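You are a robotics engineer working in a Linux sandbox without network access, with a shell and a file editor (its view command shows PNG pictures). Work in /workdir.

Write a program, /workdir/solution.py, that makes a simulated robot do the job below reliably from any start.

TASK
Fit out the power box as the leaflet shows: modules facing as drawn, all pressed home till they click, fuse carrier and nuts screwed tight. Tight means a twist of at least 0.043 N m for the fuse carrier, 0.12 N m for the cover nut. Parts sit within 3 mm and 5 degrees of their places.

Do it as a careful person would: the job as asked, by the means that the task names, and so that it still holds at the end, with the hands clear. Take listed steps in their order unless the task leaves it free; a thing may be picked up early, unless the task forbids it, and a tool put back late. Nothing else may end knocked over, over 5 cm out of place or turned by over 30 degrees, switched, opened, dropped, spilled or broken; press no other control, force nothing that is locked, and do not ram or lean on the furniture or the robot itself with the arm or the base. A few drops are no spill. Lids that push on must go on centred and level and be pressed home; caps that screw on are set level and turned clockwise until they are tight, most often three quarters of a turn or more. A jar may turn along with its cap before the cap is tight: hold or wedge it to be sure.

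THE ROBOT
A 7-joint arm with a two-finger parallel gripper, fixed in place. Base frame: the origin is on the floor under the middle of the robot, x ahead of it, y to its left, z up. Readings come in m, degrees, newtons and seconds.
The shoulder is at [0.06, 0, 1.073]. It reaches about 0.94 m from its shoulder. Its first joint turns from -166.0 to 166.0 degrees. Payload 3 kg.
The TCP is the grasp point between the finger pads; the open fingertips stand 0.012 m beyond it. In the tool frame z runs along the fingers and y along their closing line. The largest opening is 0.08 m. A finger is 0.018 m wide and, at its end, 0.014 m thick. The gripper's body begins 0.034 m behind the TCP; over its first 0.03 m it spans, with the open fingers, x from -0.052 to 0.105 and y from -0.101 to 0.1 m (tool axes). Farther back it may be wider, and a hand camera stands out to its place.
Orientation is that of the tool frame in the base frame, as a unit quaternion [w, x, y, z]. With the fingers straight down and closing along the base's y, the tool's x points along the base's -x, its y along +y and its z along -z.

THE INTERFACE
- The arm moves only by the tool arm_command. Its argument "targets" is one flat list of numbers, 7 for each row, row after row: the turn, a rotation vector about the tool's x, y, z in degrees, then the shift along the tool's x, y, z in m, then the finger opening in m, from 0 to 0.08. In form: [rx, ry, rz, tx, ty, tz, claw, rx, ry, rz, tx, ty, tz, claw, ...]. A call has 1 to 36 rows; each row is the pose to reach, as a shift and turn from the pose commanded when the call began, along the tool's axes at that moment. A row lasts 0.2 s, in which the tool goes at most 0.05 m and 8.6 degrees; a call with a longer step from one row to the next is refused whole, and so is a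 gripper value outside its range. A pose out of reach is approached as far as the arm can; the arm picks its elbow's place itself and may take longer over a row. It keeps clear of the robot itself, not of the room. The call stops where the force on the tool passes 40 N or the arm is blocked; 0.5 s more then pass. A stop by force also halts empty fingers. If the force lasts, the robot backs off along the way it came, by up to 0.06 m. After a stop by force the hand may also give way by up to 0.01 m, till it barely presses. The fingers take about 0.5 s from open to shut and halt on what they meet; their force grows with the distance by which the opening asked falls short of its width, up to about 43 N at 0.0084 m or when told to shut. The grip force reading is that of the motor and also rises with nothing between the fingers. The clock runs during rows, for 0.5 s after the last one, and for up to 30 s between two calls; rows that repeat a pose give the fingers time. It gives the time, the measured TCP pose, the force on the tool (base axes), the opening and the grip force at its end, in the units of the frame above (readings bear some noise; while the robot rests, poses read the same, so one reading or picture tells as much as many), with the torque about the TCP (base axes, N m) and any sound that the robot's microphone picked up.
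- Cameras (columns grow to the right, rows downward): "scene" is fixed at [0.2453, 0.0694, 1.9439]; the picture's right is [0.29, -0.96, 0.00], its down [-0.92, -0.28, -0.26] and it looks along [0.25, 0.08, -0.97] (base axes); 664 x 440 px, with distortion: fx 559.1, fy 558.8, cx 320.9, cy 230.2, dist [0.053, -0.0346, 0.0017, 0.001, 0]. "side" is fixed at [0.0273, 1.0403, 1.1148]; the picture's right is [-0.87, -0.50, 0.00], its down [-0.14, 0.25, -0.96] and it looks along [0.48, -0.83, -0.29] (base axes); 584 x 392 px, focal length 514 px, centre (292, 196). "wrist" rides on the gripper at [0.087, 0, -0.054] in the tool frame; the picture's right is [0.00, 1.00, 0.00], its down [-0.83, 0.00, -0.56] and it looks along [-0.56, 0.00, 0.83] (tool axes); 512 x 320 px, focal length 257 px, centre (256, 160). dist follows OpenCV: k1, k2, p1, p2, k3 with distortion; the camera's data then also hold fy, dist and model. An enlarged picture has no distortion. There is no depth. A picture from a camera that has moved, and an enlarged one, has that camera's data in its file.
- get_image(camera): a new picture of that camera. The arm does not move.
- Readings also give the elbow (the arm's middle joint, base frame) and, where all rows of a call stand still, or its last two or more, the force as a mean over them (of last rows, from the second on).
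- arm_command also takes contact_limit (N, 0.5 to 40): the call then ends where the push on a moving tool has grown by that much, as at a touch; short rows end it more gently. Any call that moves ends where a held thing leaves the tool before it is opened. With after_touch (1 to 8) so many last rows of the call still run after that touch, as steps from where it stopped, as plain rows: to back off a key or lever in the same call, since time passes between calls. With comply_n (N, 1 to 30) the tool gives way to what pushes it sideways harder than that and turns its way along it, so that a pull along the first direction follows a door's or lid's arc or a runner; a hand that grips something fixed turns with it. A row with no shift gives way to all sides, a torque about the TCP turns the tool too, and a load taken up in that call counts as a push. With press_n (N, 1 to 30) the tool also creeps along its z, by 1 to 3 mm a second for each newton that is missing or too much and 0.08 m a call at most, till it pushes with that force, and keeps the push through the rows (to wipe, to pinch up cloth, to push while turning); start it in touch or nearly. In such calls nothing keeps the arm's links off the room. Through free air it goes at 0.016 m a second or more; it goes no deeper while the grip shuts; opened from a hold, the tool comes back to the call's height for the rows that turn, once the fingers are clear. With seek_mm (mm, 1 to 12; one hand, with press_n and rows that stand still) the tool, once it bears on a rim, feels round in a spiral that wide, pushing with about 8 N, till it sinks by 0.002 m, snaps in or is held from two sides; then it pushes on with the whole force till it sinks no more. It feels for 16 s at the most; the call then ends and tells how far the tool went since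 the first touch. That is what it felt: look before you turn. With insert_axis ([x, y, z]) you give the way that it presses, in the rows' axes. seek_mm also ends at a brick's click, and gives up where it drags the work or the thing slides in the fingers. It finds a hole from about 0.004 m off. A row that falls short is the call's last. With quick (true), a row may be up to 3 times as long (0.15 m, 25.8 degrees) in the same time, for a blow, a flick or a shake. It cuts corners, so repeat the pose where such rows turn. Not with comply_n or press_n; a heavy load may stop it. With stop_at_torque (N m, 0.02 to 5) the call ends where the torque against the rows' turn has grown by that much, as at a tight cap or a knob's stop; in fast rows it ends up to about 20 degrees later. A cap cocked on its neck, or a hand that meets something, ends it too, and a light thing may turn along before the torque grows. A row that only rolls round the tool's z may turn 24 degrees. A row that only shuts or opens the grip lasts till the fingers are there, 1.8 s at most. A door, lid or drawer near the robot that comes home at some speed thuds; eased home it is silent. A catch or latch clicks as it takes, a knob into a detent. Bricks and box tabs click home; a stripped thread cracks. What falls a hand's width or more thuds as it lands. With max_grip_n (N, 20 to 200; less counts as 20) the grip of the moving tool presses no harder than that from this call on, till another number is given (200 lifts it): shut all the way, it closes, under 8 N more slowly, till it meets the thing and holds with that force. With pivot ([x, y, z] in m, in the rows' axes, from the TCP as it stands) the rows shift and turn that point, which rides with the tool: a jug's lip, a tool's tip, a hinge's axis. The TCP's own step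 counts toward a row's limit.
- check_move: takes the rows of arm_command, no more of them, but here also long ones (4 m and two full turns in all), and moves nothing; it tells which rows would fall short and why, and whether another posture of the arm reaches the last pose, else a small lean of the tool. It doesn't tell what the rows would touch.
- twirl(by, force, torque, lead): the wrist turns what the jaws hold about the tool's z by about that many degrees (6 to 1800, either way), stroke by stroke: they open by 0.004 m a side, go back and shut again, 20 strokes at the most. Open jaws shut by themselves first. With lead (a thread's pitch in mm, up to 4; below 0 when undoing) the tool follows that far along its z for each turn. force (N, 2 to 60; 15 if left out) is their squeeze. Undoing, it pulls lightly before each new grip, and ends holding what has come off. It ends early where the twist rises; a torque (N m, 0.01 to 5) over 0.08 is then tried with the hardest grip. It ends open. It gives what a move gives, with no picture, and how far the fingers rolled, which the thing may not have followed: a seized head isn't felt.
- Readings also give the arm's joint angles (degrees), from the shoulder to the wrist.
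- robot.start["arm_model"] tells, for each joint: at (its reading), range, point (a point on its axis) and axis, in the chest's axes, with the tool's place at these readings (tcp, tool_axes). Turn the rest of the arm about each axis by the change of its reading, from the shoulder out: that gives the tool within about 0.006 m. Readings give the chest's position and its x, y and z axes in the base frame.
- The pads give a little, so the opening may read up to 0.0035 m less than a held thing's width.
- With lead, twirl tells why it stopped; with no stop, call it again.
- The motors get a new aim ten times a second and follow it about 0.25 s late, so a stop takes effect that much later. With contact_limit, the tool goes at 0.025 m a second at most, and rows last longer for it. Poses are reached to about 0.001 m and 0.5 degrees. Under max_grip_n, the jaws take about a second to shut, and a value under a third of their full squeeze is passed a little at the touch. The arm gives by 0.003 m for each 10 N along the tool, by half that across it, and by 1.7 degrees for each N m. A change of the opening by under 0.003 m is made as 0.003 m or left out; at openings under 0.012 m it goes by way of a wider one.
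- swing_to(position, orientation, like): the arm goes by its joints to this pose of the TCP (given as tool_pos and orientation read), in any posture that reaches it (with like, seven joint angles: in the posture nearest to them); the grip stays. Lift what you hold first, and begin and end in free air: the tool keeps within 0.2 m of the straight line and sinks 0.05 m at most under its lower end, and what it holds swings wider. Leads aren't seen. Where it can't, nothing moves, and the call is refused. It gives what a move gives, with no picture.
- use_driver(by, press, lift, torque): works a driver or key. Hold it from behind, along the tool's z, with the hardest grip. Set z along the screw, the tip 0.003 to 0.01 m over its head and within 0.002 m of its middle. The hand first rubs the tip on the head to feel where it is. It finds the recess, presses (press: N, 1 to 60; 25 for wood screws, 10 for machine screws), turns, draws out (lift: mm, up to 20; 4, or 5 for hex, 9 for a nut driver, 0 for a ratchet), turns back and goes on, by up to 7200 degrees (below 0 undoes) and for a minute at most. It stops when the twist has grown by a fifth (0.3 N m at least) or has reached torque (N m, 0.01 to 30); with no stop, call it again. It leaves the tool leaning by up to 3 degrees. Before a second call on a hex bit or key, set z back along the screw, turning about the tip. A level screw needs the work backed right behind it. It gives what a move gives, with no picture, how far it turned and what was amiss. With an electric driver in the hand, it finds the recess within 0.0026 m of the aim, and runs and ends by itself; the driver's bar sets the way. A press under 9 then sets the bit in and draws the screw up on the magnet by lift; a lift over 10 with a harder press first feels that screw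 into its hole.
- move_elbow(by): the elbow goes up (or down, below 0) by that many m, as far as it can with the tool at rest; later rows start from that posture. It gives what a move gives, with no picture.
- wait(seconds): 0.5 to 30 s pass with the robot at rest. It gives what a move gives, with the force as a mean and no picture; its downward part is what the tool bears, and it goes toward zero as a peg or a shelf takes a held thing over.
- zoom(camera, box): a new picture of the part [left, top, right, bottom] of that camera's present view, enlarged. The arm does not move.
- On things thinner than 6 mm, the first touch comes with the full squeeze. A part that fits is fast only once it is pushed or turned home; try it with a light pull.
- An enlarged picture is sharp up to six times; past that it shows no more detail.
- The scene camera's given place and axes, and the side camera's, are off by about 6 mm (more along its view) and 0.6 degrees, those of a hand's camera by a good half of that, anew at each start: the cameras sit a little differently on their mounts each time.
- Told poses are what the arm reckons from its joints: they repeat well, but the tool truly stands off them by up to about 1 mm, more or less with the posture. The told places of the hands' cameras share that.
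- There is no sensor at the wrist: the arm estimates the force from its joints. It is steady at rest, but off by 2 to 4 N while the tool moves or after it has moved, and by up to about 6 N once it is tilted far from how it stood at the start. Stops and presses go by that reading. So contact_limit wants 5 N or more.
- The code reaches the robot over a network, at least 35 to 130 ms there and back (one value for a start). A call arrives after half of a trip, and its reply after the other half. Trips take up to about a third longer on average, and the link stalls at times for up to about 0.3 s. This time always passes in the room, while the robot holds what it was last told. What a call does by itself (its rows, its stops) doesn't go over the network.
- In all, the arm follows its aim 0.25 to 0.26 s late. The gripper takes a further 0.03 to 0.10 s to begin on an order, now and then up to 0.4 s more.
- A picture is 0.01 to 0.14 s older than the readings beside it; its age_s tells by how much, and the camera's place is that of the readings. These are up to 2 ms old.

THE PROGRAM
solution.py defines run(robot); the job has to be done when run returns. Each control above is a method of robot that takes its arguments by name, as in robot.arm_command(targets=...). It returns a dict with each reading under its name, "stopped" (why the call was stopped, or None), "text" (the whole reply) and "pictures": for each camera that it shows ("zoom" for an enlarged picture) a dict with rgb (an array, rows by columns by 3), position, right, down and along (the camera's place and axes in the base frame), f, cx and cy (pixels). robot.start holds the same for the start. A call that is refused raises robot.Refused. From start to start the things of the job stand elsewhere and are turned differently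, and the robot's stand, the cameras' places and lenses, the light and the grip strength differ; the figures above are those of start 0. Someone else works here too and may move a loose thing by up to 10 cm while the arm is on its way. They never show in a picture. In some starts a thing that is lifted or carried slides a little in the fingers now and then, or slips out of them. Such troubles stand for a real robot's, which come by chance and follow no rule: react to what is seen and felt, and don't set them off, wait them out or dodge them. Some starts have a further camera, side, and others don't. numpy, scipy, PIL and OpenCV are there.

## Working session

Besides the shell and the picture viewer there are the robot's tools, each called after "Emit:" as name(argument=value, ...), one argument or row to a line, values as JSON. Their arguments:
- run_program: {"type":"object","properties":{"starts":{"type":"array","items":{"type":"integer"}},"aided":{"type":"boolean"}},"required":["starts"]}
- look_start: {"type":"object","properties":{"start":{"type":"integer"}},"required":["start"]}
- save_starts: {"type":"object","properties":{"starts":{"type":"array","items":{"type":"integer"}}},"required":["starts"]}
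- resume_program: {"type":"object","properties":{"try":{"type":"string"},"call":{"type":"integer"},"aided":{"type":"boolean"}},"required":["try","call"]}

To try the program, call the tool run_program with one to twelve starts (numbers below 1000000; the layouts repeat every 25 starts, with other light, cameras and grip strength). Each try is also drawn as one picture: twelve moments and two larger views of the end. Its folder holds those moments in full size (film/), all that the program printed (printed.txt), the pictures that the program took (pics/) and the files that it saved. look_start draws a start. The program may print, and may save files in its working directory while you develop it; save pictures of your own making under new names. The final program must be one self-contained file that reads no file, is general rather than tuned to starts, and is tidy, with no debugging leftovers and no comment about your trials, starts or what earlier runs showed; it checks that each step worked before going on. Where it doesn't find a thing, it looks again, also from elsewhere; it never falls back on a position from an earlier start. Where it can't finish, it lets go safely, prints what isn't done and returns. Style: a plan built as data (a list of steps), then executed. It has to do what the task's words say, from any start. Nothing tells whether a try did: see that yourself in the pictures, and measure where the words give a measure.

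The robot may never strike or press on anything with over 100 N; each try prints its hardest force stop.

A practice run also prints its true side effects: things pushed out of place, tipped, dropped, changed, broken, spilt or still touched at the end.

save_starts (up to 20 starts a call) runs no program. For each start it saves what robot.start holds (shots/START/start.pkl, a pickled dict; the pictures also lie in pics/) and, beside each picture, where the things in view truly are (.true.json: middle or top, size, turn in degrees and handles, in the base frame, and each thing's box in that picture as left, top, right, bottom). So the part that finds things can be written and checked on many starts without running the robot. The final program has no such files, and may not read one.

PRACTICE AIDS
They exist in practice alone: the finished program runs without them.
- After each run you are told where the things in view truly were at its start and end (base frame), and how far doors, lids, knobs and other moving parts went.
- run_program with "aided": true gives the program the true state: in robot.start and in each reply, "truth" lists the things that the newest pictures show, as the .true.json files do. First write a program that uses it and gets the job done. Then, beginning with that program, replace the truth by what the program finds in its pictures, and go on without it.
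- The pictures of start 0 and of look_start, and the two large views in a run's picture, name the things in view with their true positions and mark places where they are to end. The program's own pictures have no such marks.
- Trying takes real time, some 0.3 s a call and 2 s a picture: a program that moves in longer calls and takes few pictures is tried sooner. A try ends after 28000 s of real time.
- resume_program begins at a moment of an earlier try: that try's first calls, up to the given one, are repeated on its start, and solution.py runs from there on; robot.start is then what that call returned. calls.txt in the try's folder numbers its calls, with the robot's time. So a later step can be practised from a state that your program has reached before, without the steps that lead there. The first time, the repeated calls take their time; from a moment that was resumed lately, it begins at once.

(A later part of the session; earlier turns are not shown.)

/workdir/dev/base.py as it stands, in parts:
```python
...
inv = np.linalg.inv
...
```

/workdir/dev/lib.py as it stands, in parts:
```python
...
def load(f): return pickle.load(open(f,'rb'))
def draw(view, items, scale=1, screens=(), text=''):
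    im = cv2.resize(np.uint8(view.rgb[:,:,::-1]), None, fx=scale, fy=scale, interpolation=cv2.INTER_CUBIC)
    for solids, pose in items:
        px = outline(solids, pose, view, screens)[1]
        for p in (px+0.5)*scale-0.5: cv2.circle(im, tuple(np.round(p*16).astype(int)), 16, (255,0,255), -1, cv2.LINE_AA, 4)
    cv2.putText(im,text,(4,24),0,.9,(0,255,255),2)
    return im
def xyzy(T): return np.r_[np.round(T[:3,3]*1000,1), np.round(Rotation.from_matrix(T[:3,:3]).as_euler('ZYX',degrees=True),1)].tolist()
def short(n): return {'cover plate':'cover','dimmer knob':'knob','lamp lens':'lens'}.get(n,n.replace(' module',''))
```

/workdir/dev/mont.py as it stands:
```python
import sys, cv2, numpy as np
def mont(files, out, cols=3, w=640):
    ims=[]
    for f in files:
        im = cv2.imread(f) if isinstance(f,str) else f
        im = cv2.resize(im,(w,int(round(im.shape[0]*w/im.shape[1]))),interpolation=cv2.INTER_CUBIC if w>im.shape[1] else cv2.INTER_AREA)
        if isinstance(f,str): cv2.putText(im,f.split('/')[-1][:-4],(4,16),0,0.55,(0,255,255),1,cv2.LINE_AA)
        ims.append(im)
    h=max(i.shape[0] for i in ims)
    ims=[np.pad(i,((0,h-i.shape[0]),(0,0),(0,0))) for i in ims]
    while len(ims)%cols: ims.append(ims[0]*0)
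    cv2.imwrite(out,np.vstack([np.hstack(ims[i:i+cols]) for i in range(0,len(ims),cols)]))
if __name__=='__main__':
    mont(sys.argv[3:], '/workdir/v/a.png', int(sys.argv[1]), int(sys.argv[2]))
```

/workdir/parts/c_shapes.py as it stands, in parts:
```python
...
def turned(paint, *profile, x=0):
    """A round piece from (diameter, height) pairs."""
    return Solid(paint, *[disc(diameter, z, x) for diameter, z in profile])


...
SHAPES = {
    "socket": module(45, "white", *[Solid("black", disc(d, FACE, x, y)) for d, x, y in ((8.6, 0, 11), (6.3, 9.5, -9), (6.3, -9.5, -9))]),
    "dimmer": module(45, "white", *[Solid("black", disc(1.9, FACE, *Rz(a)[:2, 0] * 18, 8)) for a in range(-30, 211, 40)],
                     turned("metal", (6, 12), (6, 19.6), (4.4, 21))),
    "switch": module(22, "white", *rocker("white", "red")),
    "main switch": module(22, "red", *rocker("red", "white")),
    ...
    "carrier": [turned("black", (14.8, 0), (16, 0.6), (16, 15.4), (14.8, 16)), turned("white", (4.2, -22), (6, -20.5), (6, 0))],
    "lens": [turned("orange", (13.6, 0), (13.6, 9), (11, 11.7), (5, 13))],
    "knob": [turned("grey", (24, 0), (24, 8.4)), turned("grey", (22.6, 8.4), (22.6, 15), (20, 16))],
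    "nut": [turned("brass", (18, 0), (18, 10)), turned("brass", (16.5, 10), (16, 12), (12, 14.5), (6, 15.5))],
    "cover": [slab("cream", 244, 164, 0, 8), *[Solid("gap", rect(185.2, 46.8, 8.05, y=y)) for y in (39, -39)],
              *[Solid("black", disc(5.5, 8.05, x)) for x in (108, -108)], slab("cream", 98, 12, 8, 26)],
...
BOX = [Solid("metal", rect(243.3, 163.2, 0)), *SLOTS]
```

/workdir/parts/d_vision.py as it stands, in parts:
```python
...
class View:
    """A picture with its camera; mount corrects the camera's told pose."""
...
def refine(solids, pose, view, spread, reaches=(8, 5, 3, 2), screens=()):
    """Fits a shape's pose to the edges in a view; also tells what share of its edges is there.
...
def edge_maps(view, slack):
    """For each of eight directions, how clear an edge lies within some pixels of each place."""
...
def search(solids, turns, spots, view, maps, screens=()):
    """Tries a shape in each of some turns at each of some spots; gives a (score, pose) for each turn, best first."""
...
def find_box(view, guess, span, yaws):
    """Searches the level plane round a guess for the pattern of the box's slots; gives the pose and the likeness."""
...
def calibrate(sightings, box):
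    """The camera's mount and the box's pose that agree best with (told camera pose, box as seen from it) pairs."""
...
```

```bash
cd /workdir && cat dev/lib.py dev/collect.py dev/r1.py dev/r4.py dev/base.py
```

```text
import glob, json, pickle, sys, time, os
for f in sorted(glob.glob('/workdir/parts/*.py')): exec(compile(open(f).read(), f, 'exec'))
sys.path.insert(0,'/workdir/dev')
from mont import mont
np.set_printoptions(suppress=True, linewidth=200, precision=3)
def load(f): return pickle.load(open(f,'rb'))
def draw(view, items, scale=1, screens=(), text=''):
    im = cv2.resize(np.uint8(view.rgb[:,:,::-1]), None, fx=scale, fy=scale, interpolation=cv2.INTER_CUBIC)
    for solids, pose in items:
        px = outline(solids, pose, view, screens)[1]
        for p in (px+0.5)*scale-0.5: cv2.circle(im, tuple(np.round(p*16).astype(int)), 16, (255,0,255), -1, cv2.LINE_AA, 4)
    cv2.putText(im,text,(4,24),0,.9,(0,255,255),2)
    return im
def xyzy(T): return np.r_[np.round(T[:3,3]*1000,1), np.round(Rotation.from_matrix(T[:3,:3]).as_euler('ZYX',degrees=True),1)].tolist()
def short(n): return {'cover plate':'cover','dimmer knob':'knob','lamp lens':'lens'}.get(n,n.replace(' module',''))
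import pickle, time
def read_pose(r):
    w, x, y, z = r['orientation']
    T = shift(r['tool_pos']); T[:3, :3] = Rotation.from_quat([x, y, z, w]).as_matrix(); return T
def aim(point, yaw, pitch, distance):
    return shift(point) @ Rz(yaw) @ DOWN @ Ry(pitch) @ shift(-apply(CAMERA, unit(np.array([0, -.175, 1])) * distance))
def run(robot):
    st={'r':robot.start}; log={}; rng=np.random.default_rng(int(robot.start['tool_pos'][0]*1e4))
    def swing(T):
        j=posture(T)
        if j is None: return False
        x,y,z,w=Rotation.from_matrix(T[:3,:3]).as_quat()
        try: st['r']=robot.swing_to(position=T[:3,3].tolist(),orientation=[w,x,y,z],like=j.tolist())
        except robot.Refused as e: log.setdefault('refused',[]).append((st['r']['joint angles'],j)); return False
        return True
    def pic(name,box=None):
        r=robot.get_image(camera='wrist') if box is None else robot.zoom(camera='wrist',box=[float(b) for b in box])
        p=dict(r['pictures']['wrist' if box is None else 'zoom']); p['tool']=read_pose(st['r']); log[name]=p; return p
    def zoom_at(name,c,size,mount):
        cam=read_pose(st['r'])@CAMERA@mount; q=apply(inv(cam),c); u=q[:2]/q[2]*257+[256,160]; h=min(max(size/q[2]*257,27),160)
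        if 10<u[0]<502 and 8<u[1]<250:
            u=np.clip(u,[1.6*h,h],[512-1.6*h,320-h]); pic(name,[u[0]-1.6*h,u[1]-h,u[0]+1.6*h,u[1]+h])
    az=heading(np.array(robot.start['tool_pos'])-SHOULDER)
    for d in sorted((-45,0,45),key=lambda a:abs(a-az)):
        F=shift(.06,0,0)@Rz(d)
        swing(F@shift(.38,0,1.2)@DOWN@Ry(5))
        B,s=find_box(View(pic(f'find{d}')),F@shift(.55,0,.785)@Rz(-90),.4,np.arange(-90,91,3))
        if s>.7: break
    baz=heading(B[:3,3]-SHOULDER); sights=[]; mount=np.eye(4); out=[round(s,2)]
    for k,(yaw,pitch) in enumerate([(0,0),(0,40),(90,25),(-60,25)]):
        if swing(aim(B[:3,3],baz+yaw,pitch,.32)):
            v=View(pic(f'cal{k}',[72,0,440,230]),mount)
            T,s=find_box(v,B,.025,np.arange(-4,4.1,1)); T,q=refine(BOX,T,v,[.01]*3+[.05]*3,(5,4,3,2,2))
            sights.append((v.told,inv(v.pose)@T)); mount,B,err=calibrate(sights,B); out+=[round(q,2)]
    print(out,'err %.2f'%(err*1000),(mount[:3,3]*1000).round(1),(B[:3,3]*1000).round(1),np.degrees(B[2,:2]).round(2))
    log['B']=B; log['mount']=mount; face=heading(B[:,1]); truth=log['truth']=robot.start['truth']
    for k,x in enumerate((.36,0,-.36)):
        c=apply(B,[x,-.16,0])-SHOULDER; r=norm(c[:2]); c=SHOULDER+c*np.clip(r,.27,.53)/r; c[2]=1.32
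        lean=np.degrees(np.arctan2(-.275-apply(inv(B),c)[1],.58))+32
        T=shift(c)@Rz(face)@DOWN@Ry(34.2-lean)@shift(-CAMERA[:3,3])
        if swing(T):
            pic(f'wide{k}')
            for i,t in enumerate(truth):
                if abs(apply(inv(B),t['centre'])[0]-x)<.36: zoom_at(f'far{k}_{i}',t['centre'],.17 if 'cover' in t['name'] else .055,mount)
    for i,t in enumerate(truth):
        c=np.array(t['centre']); l=apply(inv(B),c)
        if any(n in t['name'] for n in('fuse','blank','lamp mod','dimmer mod','main')) or rng.random()<.2:
            if l[1]>0.02 and l[0]>-.4: continue
            T=shift(c+[0,0,.13])@Rz(heading(c-SHOULDER)+rng.uniform(-70,100))@DOWN@Ry(rng.choice([0,0,-25,45]))
            swing(shift(0,0,.15)@read_pose(st['r'])) if st['r']['tool_pos'][2]<1 else 0
            if swing(up(.12)@T) and swing(T): zoom_at(f'near_{i}',c,.05,mount)
    pickle.dump(log,open('log.pkl','wb'))
exec(open('/workdir/dev/lib.py').read())
def lying(solids,R):
    low=min((apply(R,s.points)[:,2].min()-s.rounding) for s in solids); return up(-low)@R
def grid(c,span,step):
    a=np.arange(-span,span+1e-9,step); return np.array([[x,y,0] for x in a for y in a])+c
rows=[]; ims=[]; data=[]
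for s in (1,7,9,10,16,21,22,18):
    L=load(f'runs/011_start{s}/log.pkl'); tz=L['B'][2,3]-.045
    for k in L:
        if not k.startswith(('far','near')): continue
        t=L['truth'][int(k.split('_')[1])]; kind=short(t['name'])
        if kind in('cover',): continue
        v=View(L[k],L['mount']); c=np.array(t['centre']); S=SHAPES[kind]; t0=time.time()
        mm=v.focal/norm(c-v.eye)/1000; maps=edge_maps(v,1.5*mm)
        R=lying(S,Ry(t['tilt'])); z=tz+(.028 if kind in('knob','lens') else 0)
        best=[]
        for fl in ((0,180) if t['tilt'] else (0,)):
            hits=search(S,Rz(np.arange(0,360,10))@R@Rz(fl),grid([c[0],c[1],z],.016,.002),v,maps)
            for sc,T in hits[:2]:
                T,q=refine(S,T,v,[.003,.003,.001,.05,.05,.1],[r*mm for r in (3,2,1.2)]+[2]); best.append((q,sc,T))
        q,sc,T=max(best,key=lambda b:b[0])
        P=np.vstack([x.points for x in S]); mid=apply(T,(P.min(0)+P.max(0))/2)
        e=(mid-c)*1000; data.append((s,k,kind,T,q,e))
        if q<.6 or norm(e)>2.5: print(s,k,kind,round(q,2),round(sc),e.round(1),'%.2f'%(time.time()-t0)); ims.append(draw(v,[(S,T)],text=f'{s} {k}'))
pickle.dump(data,open('dev/truthfits.pkl','wb')); print(len(data),np.percentile([d[4] for d in data],[5,25,50]),np.percentile([norm(d[5]) for d in data],[50,90,99]))
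mont(ims[:20],'v/a.png',5,380)
exec(open('/workdir/dev/lib.py').read())
L=load('runs/010_start0/log.pkl'); B=L['B']; mount=np.eye(4); sights=[]
for k in range(4):
    v=View(L[f'cal{k}'],mount); T,sc=find_box(v,B,.025,np.arange(-4,4.1,1)); T,q=refine(BOX,T,v,[.01]*3+[.05]*3,(5,4,3,2,2))
    sights.append((v.told,inv(v.pose)@T)); mount,B,err=calibrate(sights,B)
ims=[]
P={'knob':[turned("grey",(23.6,0),(23.6,8.6)),turned('grey',(22.6,8.6),(22.6,13),(20.5,14.8),(12,16))],
'lens':[turned("orange",(13.6,0),(13.6,9),(11,11.7),(5,13))],
'nut':[turned("brass",(17.6,0),(17.6,10)),turned("brass",(16.5,10),(16,12),(12,14.5),(6,15.5))]}
def grid(c,span,step):
    a=np.arange(-span,span+1e-9,step); return np.array([[x,y,0] for x in a for y in a])+c
for nm,c in (('knob',[.441,-.129,.768]),('lens',[.423,-.171,.768]),('nut',[.371,-.295,.768])):
    vs=[View(load(f),mount) for f in sorted(glob.glob(f'runs/012_start0/{nm}?.pkl'))]
    v=vs[-1]; S=P[nm]; T=search(S,np.eye(4)[None],grid(c,.008,.0005),v,edge_maps(v,4))[0][1]; T,q=refine(S,T,v,[.002,.002,1e-5,1e-5,1e-5,1e-5]); print(nm,xyzy(T),q)
    for v in vs:
        T1,q=refine(S,T,v,[.001,.001,.001,1e-5,1e-5,1e-5]); print('  ',xyzy(T1)[:3],round(q,2)); ims.append(draw(v,[(S,T1)],1.3)[:,100:560])
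mont(ims,'v/a.png',3,560)
import pickle, time
import cv2
import numpy as np
from scipy.spatial.transform import Rotation


def turn(axis, degrees):
    a = np.radians(np.asarray(degrees, float))
    i, j = (axis + 1) % 3, (axis + 2) % 3
    T = np.zeros(a.shape + (4, 4)) + np.eye(4)
    T[..., i, i] = T[..., j, j] = np.cos(a)
    T[..., j, i], T[..., i, j] = np.sin(a), -np.sin(a)
    return T

def Rx(d): return turn(0, d)
def Ry(d): return turn(1, d)
def Rz(d): return turn(2, d)

def shift(*xyz):
    v = np.stack(np.broadcast_arrays(*xyz), -1) if len(xyz) == 3 else np.asarray(xyz[0], float)
    T = np.zeros(v.shape[:-1] + (4, 4)) + np.eye(4)
    T[..., :3, 3] = v
    return T

inv = np.linalg.inv
def apply(T, pts): return np.asarray(pts) @ T[:3, :3].T + T[:3, 3]
def rotvec(T): return Rotation.from_matrix(T[..., :3, :3]).as_rotvec()
def motion(x):
    T = shift(x[:3]); T[:3, :3] = Rotation.from_rotvec(x[3:]).as_matrix(); return T
def blend(A, B, s):
    D = inv(A) @ B
    return A @ motion(s * np.r_[D[:3, 3], rotvec(D)])
def read_pose(r):
    w, x, y, z = r['orientation']
    T = shift(r['tool_pos']); T[:3, :3] = Rotation.from_quat([x, y, z, w]).as_matrix(); return T
DOWN = Ry(180)

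SHOULDER = np.array([0.06, 0.0, 1.073])
LINKS = [(0, 0, 0), (0, 0, -90), (0, .316, 90), (.0825, 0, 90), (-.0825, .384, -90), (0, 0, 90), (.088, 0, 90)]
SIGN, ZERO = np.array([1, 1, 1, -1, 1, -1, 1]), np.array([0, 0, 0, 0, 0, 180, 45])
LIMITS = np.array([[-164, 164], [-99, 99], [-164, 164], [6, 174], [-164, 164], [-33, 179], [-209, 119]])
FLANGE = shift(0, 0, .207) @ Rz(135)

def link_frames(joints):
    q = np.asarray(joints) * SIGN + ZERO
    frames, T = [], shift(SHOULDER)
    for i, (a, d, twist) in enumerate(LINKS):
        T = T @ (shift(a, 0, 0) @ Rx(twist) @ shift(0, 0, d)) @ Rz(q[..., i])
        frames.append(T)
    return np.stack(frames + [T @ FLANGE], -3)

def postures(T, margin=4):
    q7 = np.arange(-160, 161, 1.5)
    F6 = T @ inv(FLANGE) @ Rz(-q7) @ Rx(-90) @ shift(-.088, 0, 0)
    v = np.einsum('nij,ni->nj', F6[:, :3, :3], F6[:, :3, 3] - SHOULDER)
    upper, fore = np.hypot(.316, .0825), np.hypot(.384, .0825)
    bend = ((v ** 2).sum(1) - upper ** 2 - fore ** 2) / (2 * upper * fore)
    q4 = -np.arctan2(.0825, .316) - np.arctan2(.0825, .384) - np.arccos(np.clip(bend, -1, 1))
    a = .0825 * np.cos(q4) + .316 * np.sin(q4) - .0825
    b = .316 * np.cos(q4) - .0825 * np.sin(q4) + .384
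    i = np.tile(np.flatnonzero((abs(bend) < 1) & (abs(v[:, 2]) < abs(a))), 2)
    q5 = np.arcsin(v[i, 2] / a[i])
    q5[len(i) // 2:] = np.pi - q5[len(i) // 2:]
    q6 = np.arctan2(b[i], a[i] * np.cos(q5)) - np.arctan2(v[i, 1], v[i, 0])
    q4, q5, q6 = np.degrees([q4[i], q5, q6])
    F3 = F6[i] @ Rz(-q6) @ Rx(-90) @ Rz(-q5) @ Rx(90) @ Rz(-q4) @ Rx(-90)
    q1, q2, q3 = np.degrees([np.arctan2(F3[:, 1, 2], F3[:, 0, 2]), np.arccos(np.clip(F3[:, 2, 2], -1, 1)), np.arctan2(F3[:, 2, 1], -F3[:, 2, 0])])
    q = np.vstack([np.c_[q1, q2, q3, q4, q5, q6, q7[i]], np.c_[q1 + 180, -q2, q3 + 180, q4, q5, q6, q7[i]]])
    mid = LIMITS.mean(1)
    joints = ((q - ZERO) * SIGN - mid + 180) % 360 - 180 + mid
    return joints[((joints > LIMITS[:, 0] + margin) & (joints < LIMITS[:, 1] - margin)).all(1)]

def strain(joints):
    x = (joints - LIMITS.mean(1)) / (np.ptp(LIMITS, axis=1) / 2)
    return (x ** 8).sum(-1) + 2 * x[..., 2] ** 2 + x[..., 4] ** 2

def posture(T, like=None):
    J = postures(T)
    if not len(J): return None
    return J[np.argmin(strain(J) if like is None else ((J - like) ** 2).sum(1))]

class Arm:
    def __init__(s, robot):
        s.r = robot; s.last = robot.start
        s.T = read_pose(s.last); s.w = s.last['width']
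    @property
    def meas(s): return read_pose(s.last)
    @property
    def joints(s): return np.array(s.last['joint angles'])
    def rows(s, poses, **kw):
        t = []
        for T, w in poses:
            D = inv(s.T) @ T
            t += list(np.degrees(rotvec(D))) + list(D[:3, 3]) + [w]
        r = s.last = s.r.arm_command(targets=[float(x) for x in t], **kw)
        s.T, s.w = poses[-1]
        first = r['text'].split('\n')[0]
        if not first.startswith('time'): print('   >', r['text'][:r['text'].find('time:')].strip(), '| stopped' if r['stopped'] else '')
        if r['stopped'] or kw.get('press_n') or kw.get('comply_n') or np.linalg.norm(s.meas[:3,3]-s.T[:3,3])>0.015:
            s.T = s.meas
        return r
    def move(s, T=None, w=None, step=0.045, astep=8, hold=0, **kw):
        T = s.T if T is None else T; w = s.w if w is None else w
        D = inv(s.T) @ T
        n = int(max(1, np.ceil(np.linalg.norm(D[:3, 3]) / step), np.ceil(np.degrees(np.linalg.norm(rotvec(D))) / astep)))
        poses = [(blend(s.T, T, k / n), w) for k in range(1, n + 1)]
        poses += [poses[-1]] * hold
        for i in range(0, len(poses), 36):
            r = s.rows(poses[i:i + 36], **kw)
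            if r['stopped']: break
        return r
    def swing(s, T, j=None):
        j = posture(T) if j is None else j
        x, y, z, w = Rotation.from_matrix(T[:3, :3]).as_quat()
        t0 = s.last['time']; t1=time.time()
        r = s.last = s.r.swing_to(position=T[:3, 3].tolist(), orientation=[w, x, y, z], like=[float(v) for v in j])
        s.T = T
        print('swing', np.round(j).tolist(), 'dj', np.round(s.joints - j, 1).tolist(), 'err', np.round((s.meas - T)[:3, 3] * 1000, 1), 'dt %.1f real %.1f'%(r['time']-t0,time.time()-t1), r['text'][:r['text'].find('time:')].strip())
        return r
    def pic(s, cam='wrist', box=None, name=None):
        r = s.r.get_image(camera=cam) if box is None else s.r.zoom(camera=cam, box=[float(b) for b in box])
        p = dict(r['pictures']['zoom' if box is not None else cam])
        p['tool'] = s.meas; p['cmd'] = s.T; p['cam'] = cam; p['width']=s.last['width']; p['joints']=s.joints
        p['truth'] = r.get('truth')
        if name:
            pickle.dump(p, open(name + '.pkl', 'wb')); cv2.imwrite(name + '.png', p['rgb'][:, :, ::-1])
        return p

CAMP = np.array([0.087, 0, -0.054]); CAMZ = np.array([-0.562, 0, 0.827])
def look(a, pt, yaw, pitch=0, d=0.2, zoom=3, name=None):
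    T = shift(pt) @ Rz(yaw) @ DOWN @ Ry(pitch) @ shift(-CAMP - d * CAMZ)
    up = shift(0, 0, max(0, 0.98 - T[2, 3])) @ T
    j = posture(T)
    if j is None or posture(up, j) is None: print(name, 'unreachable'); return
    try: a.swing(up, posture(up, j))
    except a.r.Refused as e: print(name, 'refused', e); return
    r = a.move(T, hold=2)
    w, h = 256 / zoom, 160 / zoom
    p = a.pic(box=[256 - w, 160 - h, 256 + w, 160 + h] if zoom > 1 else None, name=name)
    a.move(up)
    return p

def brief(r, tag=''):
    t = r['text']
    extra = [l for l in t.split('\n') if not l.startswith(('time','tool_pos','orientation','wrist_','width','grip_force','joint','elbow','chest'))]
    print(tag, 't=%.1f'%r['time'], np.round(np.array(r['tool_pos'])*1000,1).tolist(), 'F',r['wrist_force'], 'T',r['wrist_torque'], 'w',r['width'], 'g',r['grip_force'], extra, [k for k in r if k not in ('stopped','text','time','tool_pos','orientation','wrist_force','wrist_torque','width','grip_force','joint angles','elbow',"joints allow a turn about the tool's z of",'chest position','chest axes','pictures','truth')])
def up(h): return shift(0,0,h)
```

View /workdir/start0/pics/000_scene.png

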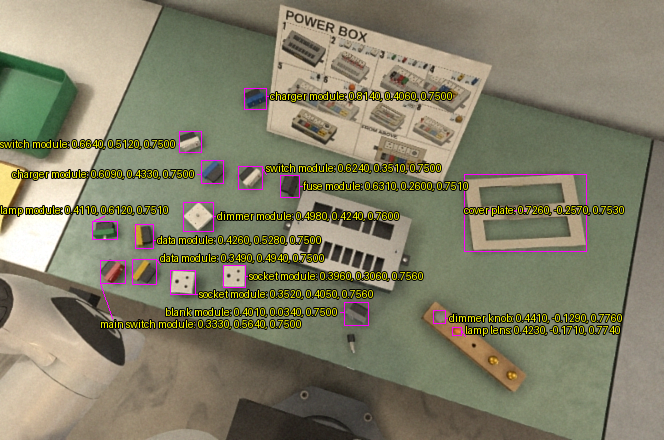

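```bash
cd /workdir && cat > dev/s1.py <<'E'
exec(open('/workdir/dev/lib.py').read())
ims=[]
for s in (1,9,16):
    L=load(f'runs/011_start{s}/log.pkl')
    for k in range(3):
        if f'wide{k}' in L: ims.append(L[f'wide{k}']['rgb'][:,:,::-1].copy())
mont(ims,'v/a.png',3,512)
print(json.dumps(L['truth'][:3]))
print([t['name'] for t in L['truth']])
E
python dev/s1.py; cat dev/g1.py; cat dev/r3.py
```

```text
[{"name": "cover plate", "centre": [0.589, -0.289, 0.753], "size": [0.244, 0.164, 0.026], "yaw": 74.0, "tilt": 0, "foot_top_z": [0.74, 0.766]}, {"name": "socket module", "centre": [0.69, 0.468, 0.756], "size": [0.045, 0.045, 0.032], "yaw": -172.0, "tilt": 0, "foot_top_z": [0.74, 0.772]}, {"name": "switch module", "centre": [0.464, 0.048, 0.75], "size": [0.022, 0.045, 0.036], "yaw": 179.0, "tilt": 81, "foot_top_z": [0.737, 0.764]}]
['cover plate', 'socket module', 'switch module', 'socket module', 'switch module', 'dimmer module', 'fuse module', 'blank module', 'main switch module', 'lamp module', 'charger module', 'charger module', 'data module', 'data module', 'dimmer knob', 'lamp lens']
exec(open('/workdir/solution.py').read())
import json,sys
sys.path.insert(0,'dev')
from mont import mont
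Bs={}; ims=[]; allp=[]
for L in range(25):
    best=(0,)
    for s in (L,L+25):
        if s>39: continue
        st=pickle.load(open(f'shots/{s}/start.pkl','rb')); p=dict(st['pictures']['scene'])
        j=json.load(open(f'shots/{s}/pics/000_scene.json'))
        if j.get('dist'):
            K=np.array([[p['f'],0,p['cx']],[0,p['f'],p['cy']],[0,0,1]]); p['rgb']=cv2.undistort(p['rgb'],K,np.array(j['dist']))
        v=View(p)
        tr=json.load(open(f'shots/{s}/pics/000_scene.true.json'))['things']
        c=np.mean([t['centre'] for t in tr],0); az=heading(c-SHOULDER)
        sc,B=find_box(v,shift(.06,0,0)@Rz(az-20)@shift(.55,0,.785)@Rz(-90))
        if sc>best[0]: best=sc,B,v,tr
    sc,B,v,tr=best; Bs[L]=B
    P=apply(inv(B),np.array([t['centre'] for t in tr]))*1000
    print(L,round(sc,2),'sh',(apply(inv(B),SHOULDER)[:2]*1000).round(),'x',P[1:14,0].min().round(),P[1:14,0].max().round(),'y',P[1:14,1].min().round(),P[1:14,1].max().round(),'cover',P[0,:2].round(),'knob',P[14,:2].round())
    g=np.mgrid[.6:-.45:-.003,-.85:.85:.003][::-1].transpose(1,2,0)
    im=sample(v.rgb,v.project(apply(B,np.dstack([g,g[...,0]*0-.045]))))[:,:,::-1].copy()
    for x in np.arange(-.8,.81,.1):
        for y in np.arange(-.4,.61,.1): cv2.circle(im,(int(round((x+.85)/.003)),int(round((.6-y)/.003))),1,(0,0,255),-1)
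    cv2.putText(im,str(L),(4,20),0,.7,(0,255,255),2); ims.append(im)
pickle.dump(Bs,open('dev/boxes.pkl','wb'))
mont([ims[i] for i in (0,1,4,5,6,9,10,13,14,15,16,17,18,19,20,21)],'v/a.png',4,500)
exec(open('/workdir/dev/lib.py').read())
from scipy.optimize import minimize
def board(W,Ln,lean,z0=2):
    r=rect(W,Ln,0,y=Ln/2); return [Solid('white',apply(Rx(lean),r)+[0,0,z0])]
ims=[]
for s in (7,9,10,16,22):
    L=load(f'runs/011_start{s}/log.pkl'); B=L['B']; vs=[View(L[f'wide{k}'],L['mount']) for k in range(3)]
    v=vs[1]; maps=edge_maps(v,2.5); spots=apply(B,[[x,y,-.045] for x in np.arange(-.15,.15,.006) for y in np.arange(.09,.26,.006)])
    h=max((search(board(430,300,ln),Rz(heading(B[:,0])+np.arange(-20,21,2)),spots,v,maps)[0] for ln in (55,60,65)),key=lambda h:h[0]); T=h[1]
    p=np.array([430,300,60,0,0,0.])
    def pts(p,uv): return apply(T@shift(p[3]/1e3,p[4]/1e3,0)@Rz(p[5]),(apply(Rx(p[2]),np.c_[uv[:,0]*p[0],uv[:,1]*p[1],uv[:,0]*0])+[0,0,2])/1e3)
    a=np.linspace(.03,.97,40); uv=np.vstack([np.c_[a-.5,a*0],np.c_[a-.5,a*0+1],np.c_[a*0-.5,a],np.c_[a*0+.5,a]]); du=np.repeat([[1e-3,0],[0,1e-3]],80,0)
    for reach in (10,6,4,3,2):
        obs=[]
        for v in vs:
            px=v.project(pts(p,uv)); n=unit(v.project(pts(p,uv+du))-px)[:,::-1]*[1,-1]; off,c=find_edges(v,px,n,reach); obs.append((px+n*off[:,None],n,c*v.inside(px,3)))
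        p=least_squares(lambda p:np.concatenate([((v.project(pts(p,uv))-q)*n).sum(1)*c for v,(q,n,c) in zip(vs,obs)]),p,loss='cauchy',f_scale=reach/4).x
    T=T@shift(p[3]/1e3,p[4]/1e3,0)@Rz(p[5]); print(s,p[:3],xyzy(inv(B)@T))
    if s in(10,16): ims+=[draw(v,[(board(*p[:3]),T)],1.3) for v in vs]
mont(ims,'v/a.png',3,660)
```

View /workdir/v/a.png

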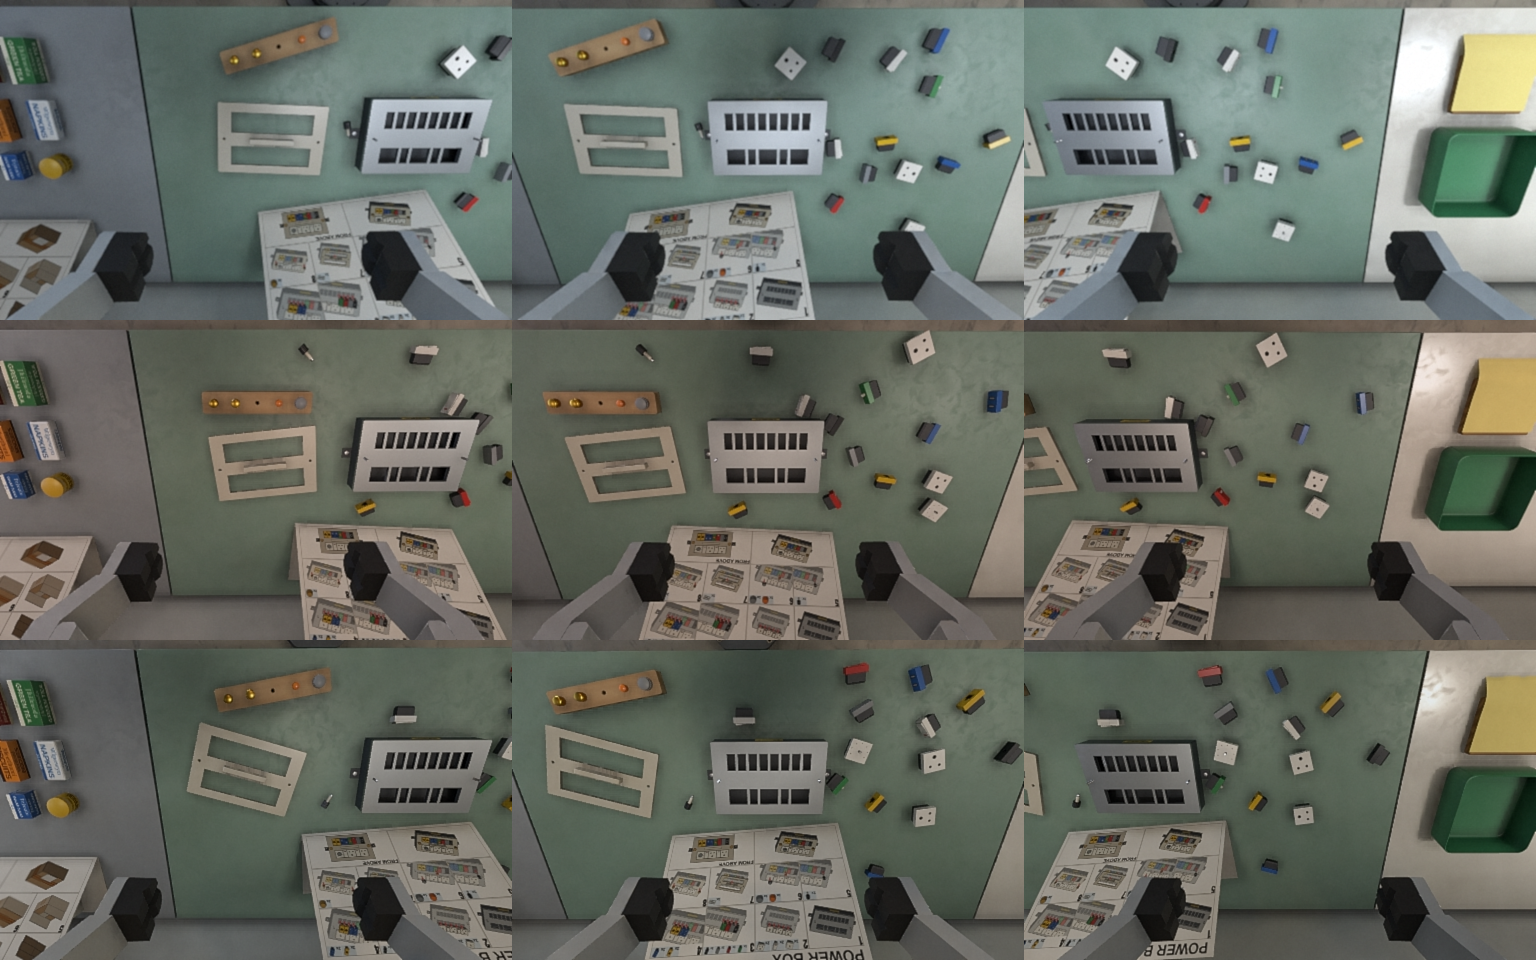

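```bash
cd /workdir && python - <<'E'
import re
s=open('parts/c_shapes.py').read()
s=s.replace('''    "lens": [turned("orange", (13.6, 0), (13.6, 9), (11, 11.7), (5, 13))],
    "knob": [turned("grey", (24, 0), (24, 8.4)), turned("grey", (22.6, 8.4), (22.6, 15), (20, 16))],
    "nut": [turned("brass", (18, 0), (18, 10)), turned("brass", (16.5, 10), (16, 12), (12, 14.5), (6, 15.5))],
''','''    "lens": [turned("orange", (13.8, 0), (13.8, 8), (13.2, 11.8), (7, 12.7))],
    "knob": [turned("grey", (23.8, 0), (23.8, 8.8), (22.3, 14.8), (12, 15.8))],
    "nut": [turned("brass", (17.8, 0), (17.8, 10.6), (16.2, 13.8), (8, 14.8))],
''')
open('parts/c_shapes.py','w').write(s)
E
cat > dev/r4.py <<'E'
exec(open('/workdir/dev/lib.py').read())
L=load('runs/010_start0/log.pkl'); B=L['B']; mount=np.eye(4); sights=[]
for k in range(4):
    v=View(L[f'cal{k}'],mount); T,sc=find_box(v,B,.025,np.arange(-4,4.1,1)); T,q=refine(BOX,T,v,[.01]*3+[.05]*3,(5,4,3,2,2))
    sights.append((v.told,inv(v.pose)@T)); mount,B,err=calibrate(sights,B)
ims=[]
def grid(c,span,step):
    a=np.arange(-span,span+1e-9,step); return np.array([[x,y,0] for x in a for y in a])+c
for nm,c in (('knob',[.441,-.129,.768]),('lens',[.423,-.171,.768]),('nut',[.371,-.295,.768])):
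    vs=[View(load(f),mount) for f in sorted(glob.glob(f'runs/012_start0/{nm}?.pkl'))]
    v=vs[-1]; S=SHAPES[nm]; T=search(S,np.eye(4)[None],grid(c,.008,.0005),v,edge_maps(v,4))[0][1]; T,q=refine(S,T,v,[.002,.002,1e-5,1e-5,1e-5,1e-5]); print(nm,xyzy(T),q)
    for v in vs:
        T1,q=refine(S,T,v,[.001,.001,.001,1e-5,1e-5,1e-5]); print('  ',xyzy(T1)[:3],round(q,2)); ims.append(draw(v,[(S,T1)],1.3)[:,100:560])
mont(ims,'v/a.png',3,420)
import collections
c=collections.Counter()
for s in range(25):
    for t in json.load(open(f'shots/{s}/pics/000_scene.true.json'))['things']: c[(short(t['name']),t['tilt'])]+=1
print(sorted(c.items()))
E
python dev/r4.py; ls runs/006* runs/007* | head -80
```

```text
knob [440.5, -129.6, 768.0, -0.0, -0.0, -0.0] 0.5021519064903259
   [440.8, -129.3, 768.2] 0.48
   [440.6, -129.5, 768.5] 0.47
   [440.5, -129.6, 768.2] 0.53
lens [422.7, -171.0, 768.0, 0.0, -0.0, -0.0] 0.7709921598434448
   [423.2, -170.6, 768.2] 0.54
   [422.7, -171.2, 767.7] 0.45
   [422.7, -171.0, 767.8] 0.77
nut [369.6, -295.2, 768.0, -0.0, -0.0, -0.0] 0.546814501285553
   [370.0, -294.8, 768.4] 0.6
   [369.0, -294.7, 768.1] 0.75
   [369.6, -295.2, 768.3] 0.57
[(('blank', 81), 25), (('charger', 81), 50), (('cover', 0), 25), (('data', 81), 50), (('dimmer', 0), 25), (('fuse', 90), 24), (('fuse', 95), 1), (('knob', 0), 25), (('lamp', 81), 23), (('lamp', 88), 1), (('lamp', 91), 1), (('lens', 0), 25), (('main switch', 81), 25), (('socket', 0), 50), (('switch', 81), 50)]
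runs/006_start0:
blank1.pkl
blank1.png
blank3.pkl
blank3.png
blank4.pkl
blank4.png
box0.pkl
box0.png
box1.pkl
box1.png
box2.pkl
box2.png
box3.pkl
box3.png
box4.pkl
box4.png
box5.pkl
box5.png
box6.pkl
box6.png
box7.pkl
box7.png
box8.pkl
box8.png
calls.txt
carrier1.pkl
carrier1.png
carrier3.pkl
carrier3.png
carrier4.pkl
carrier4.png
charger0.pkl
charger0.png
charger2.pkl
charger2.png
charger3.pkl
charger3.png
cover0.pkl
cover0.png
cover1.pkl
cover1.png
cover2.pkl
cover2.png
cover3.pkl
cover3.png
data0.pkl
data0.png
data1.pkl
data1.png
data2.pkl
data2.png
data3.pkl
data3.png
data4.pkl
data4.png
dimmer0.pkl
dimmer0.png
dimmer1.pkl
dimmer1.png
dimmer2.pkl
dimmer2.png
dimmer3.pkl
dimmer3.png
dimmer4.pkl
dimmer4.png
film
film.png
fuse0.pkl
fuse0.png
fuse1.pkl
fuse1.png
fuse2.pkl
fuse2.png
fuse3.pkl
fuse3.png
fuse4.pkl
fuse4.png
knob0.pkl
knob0.png
```

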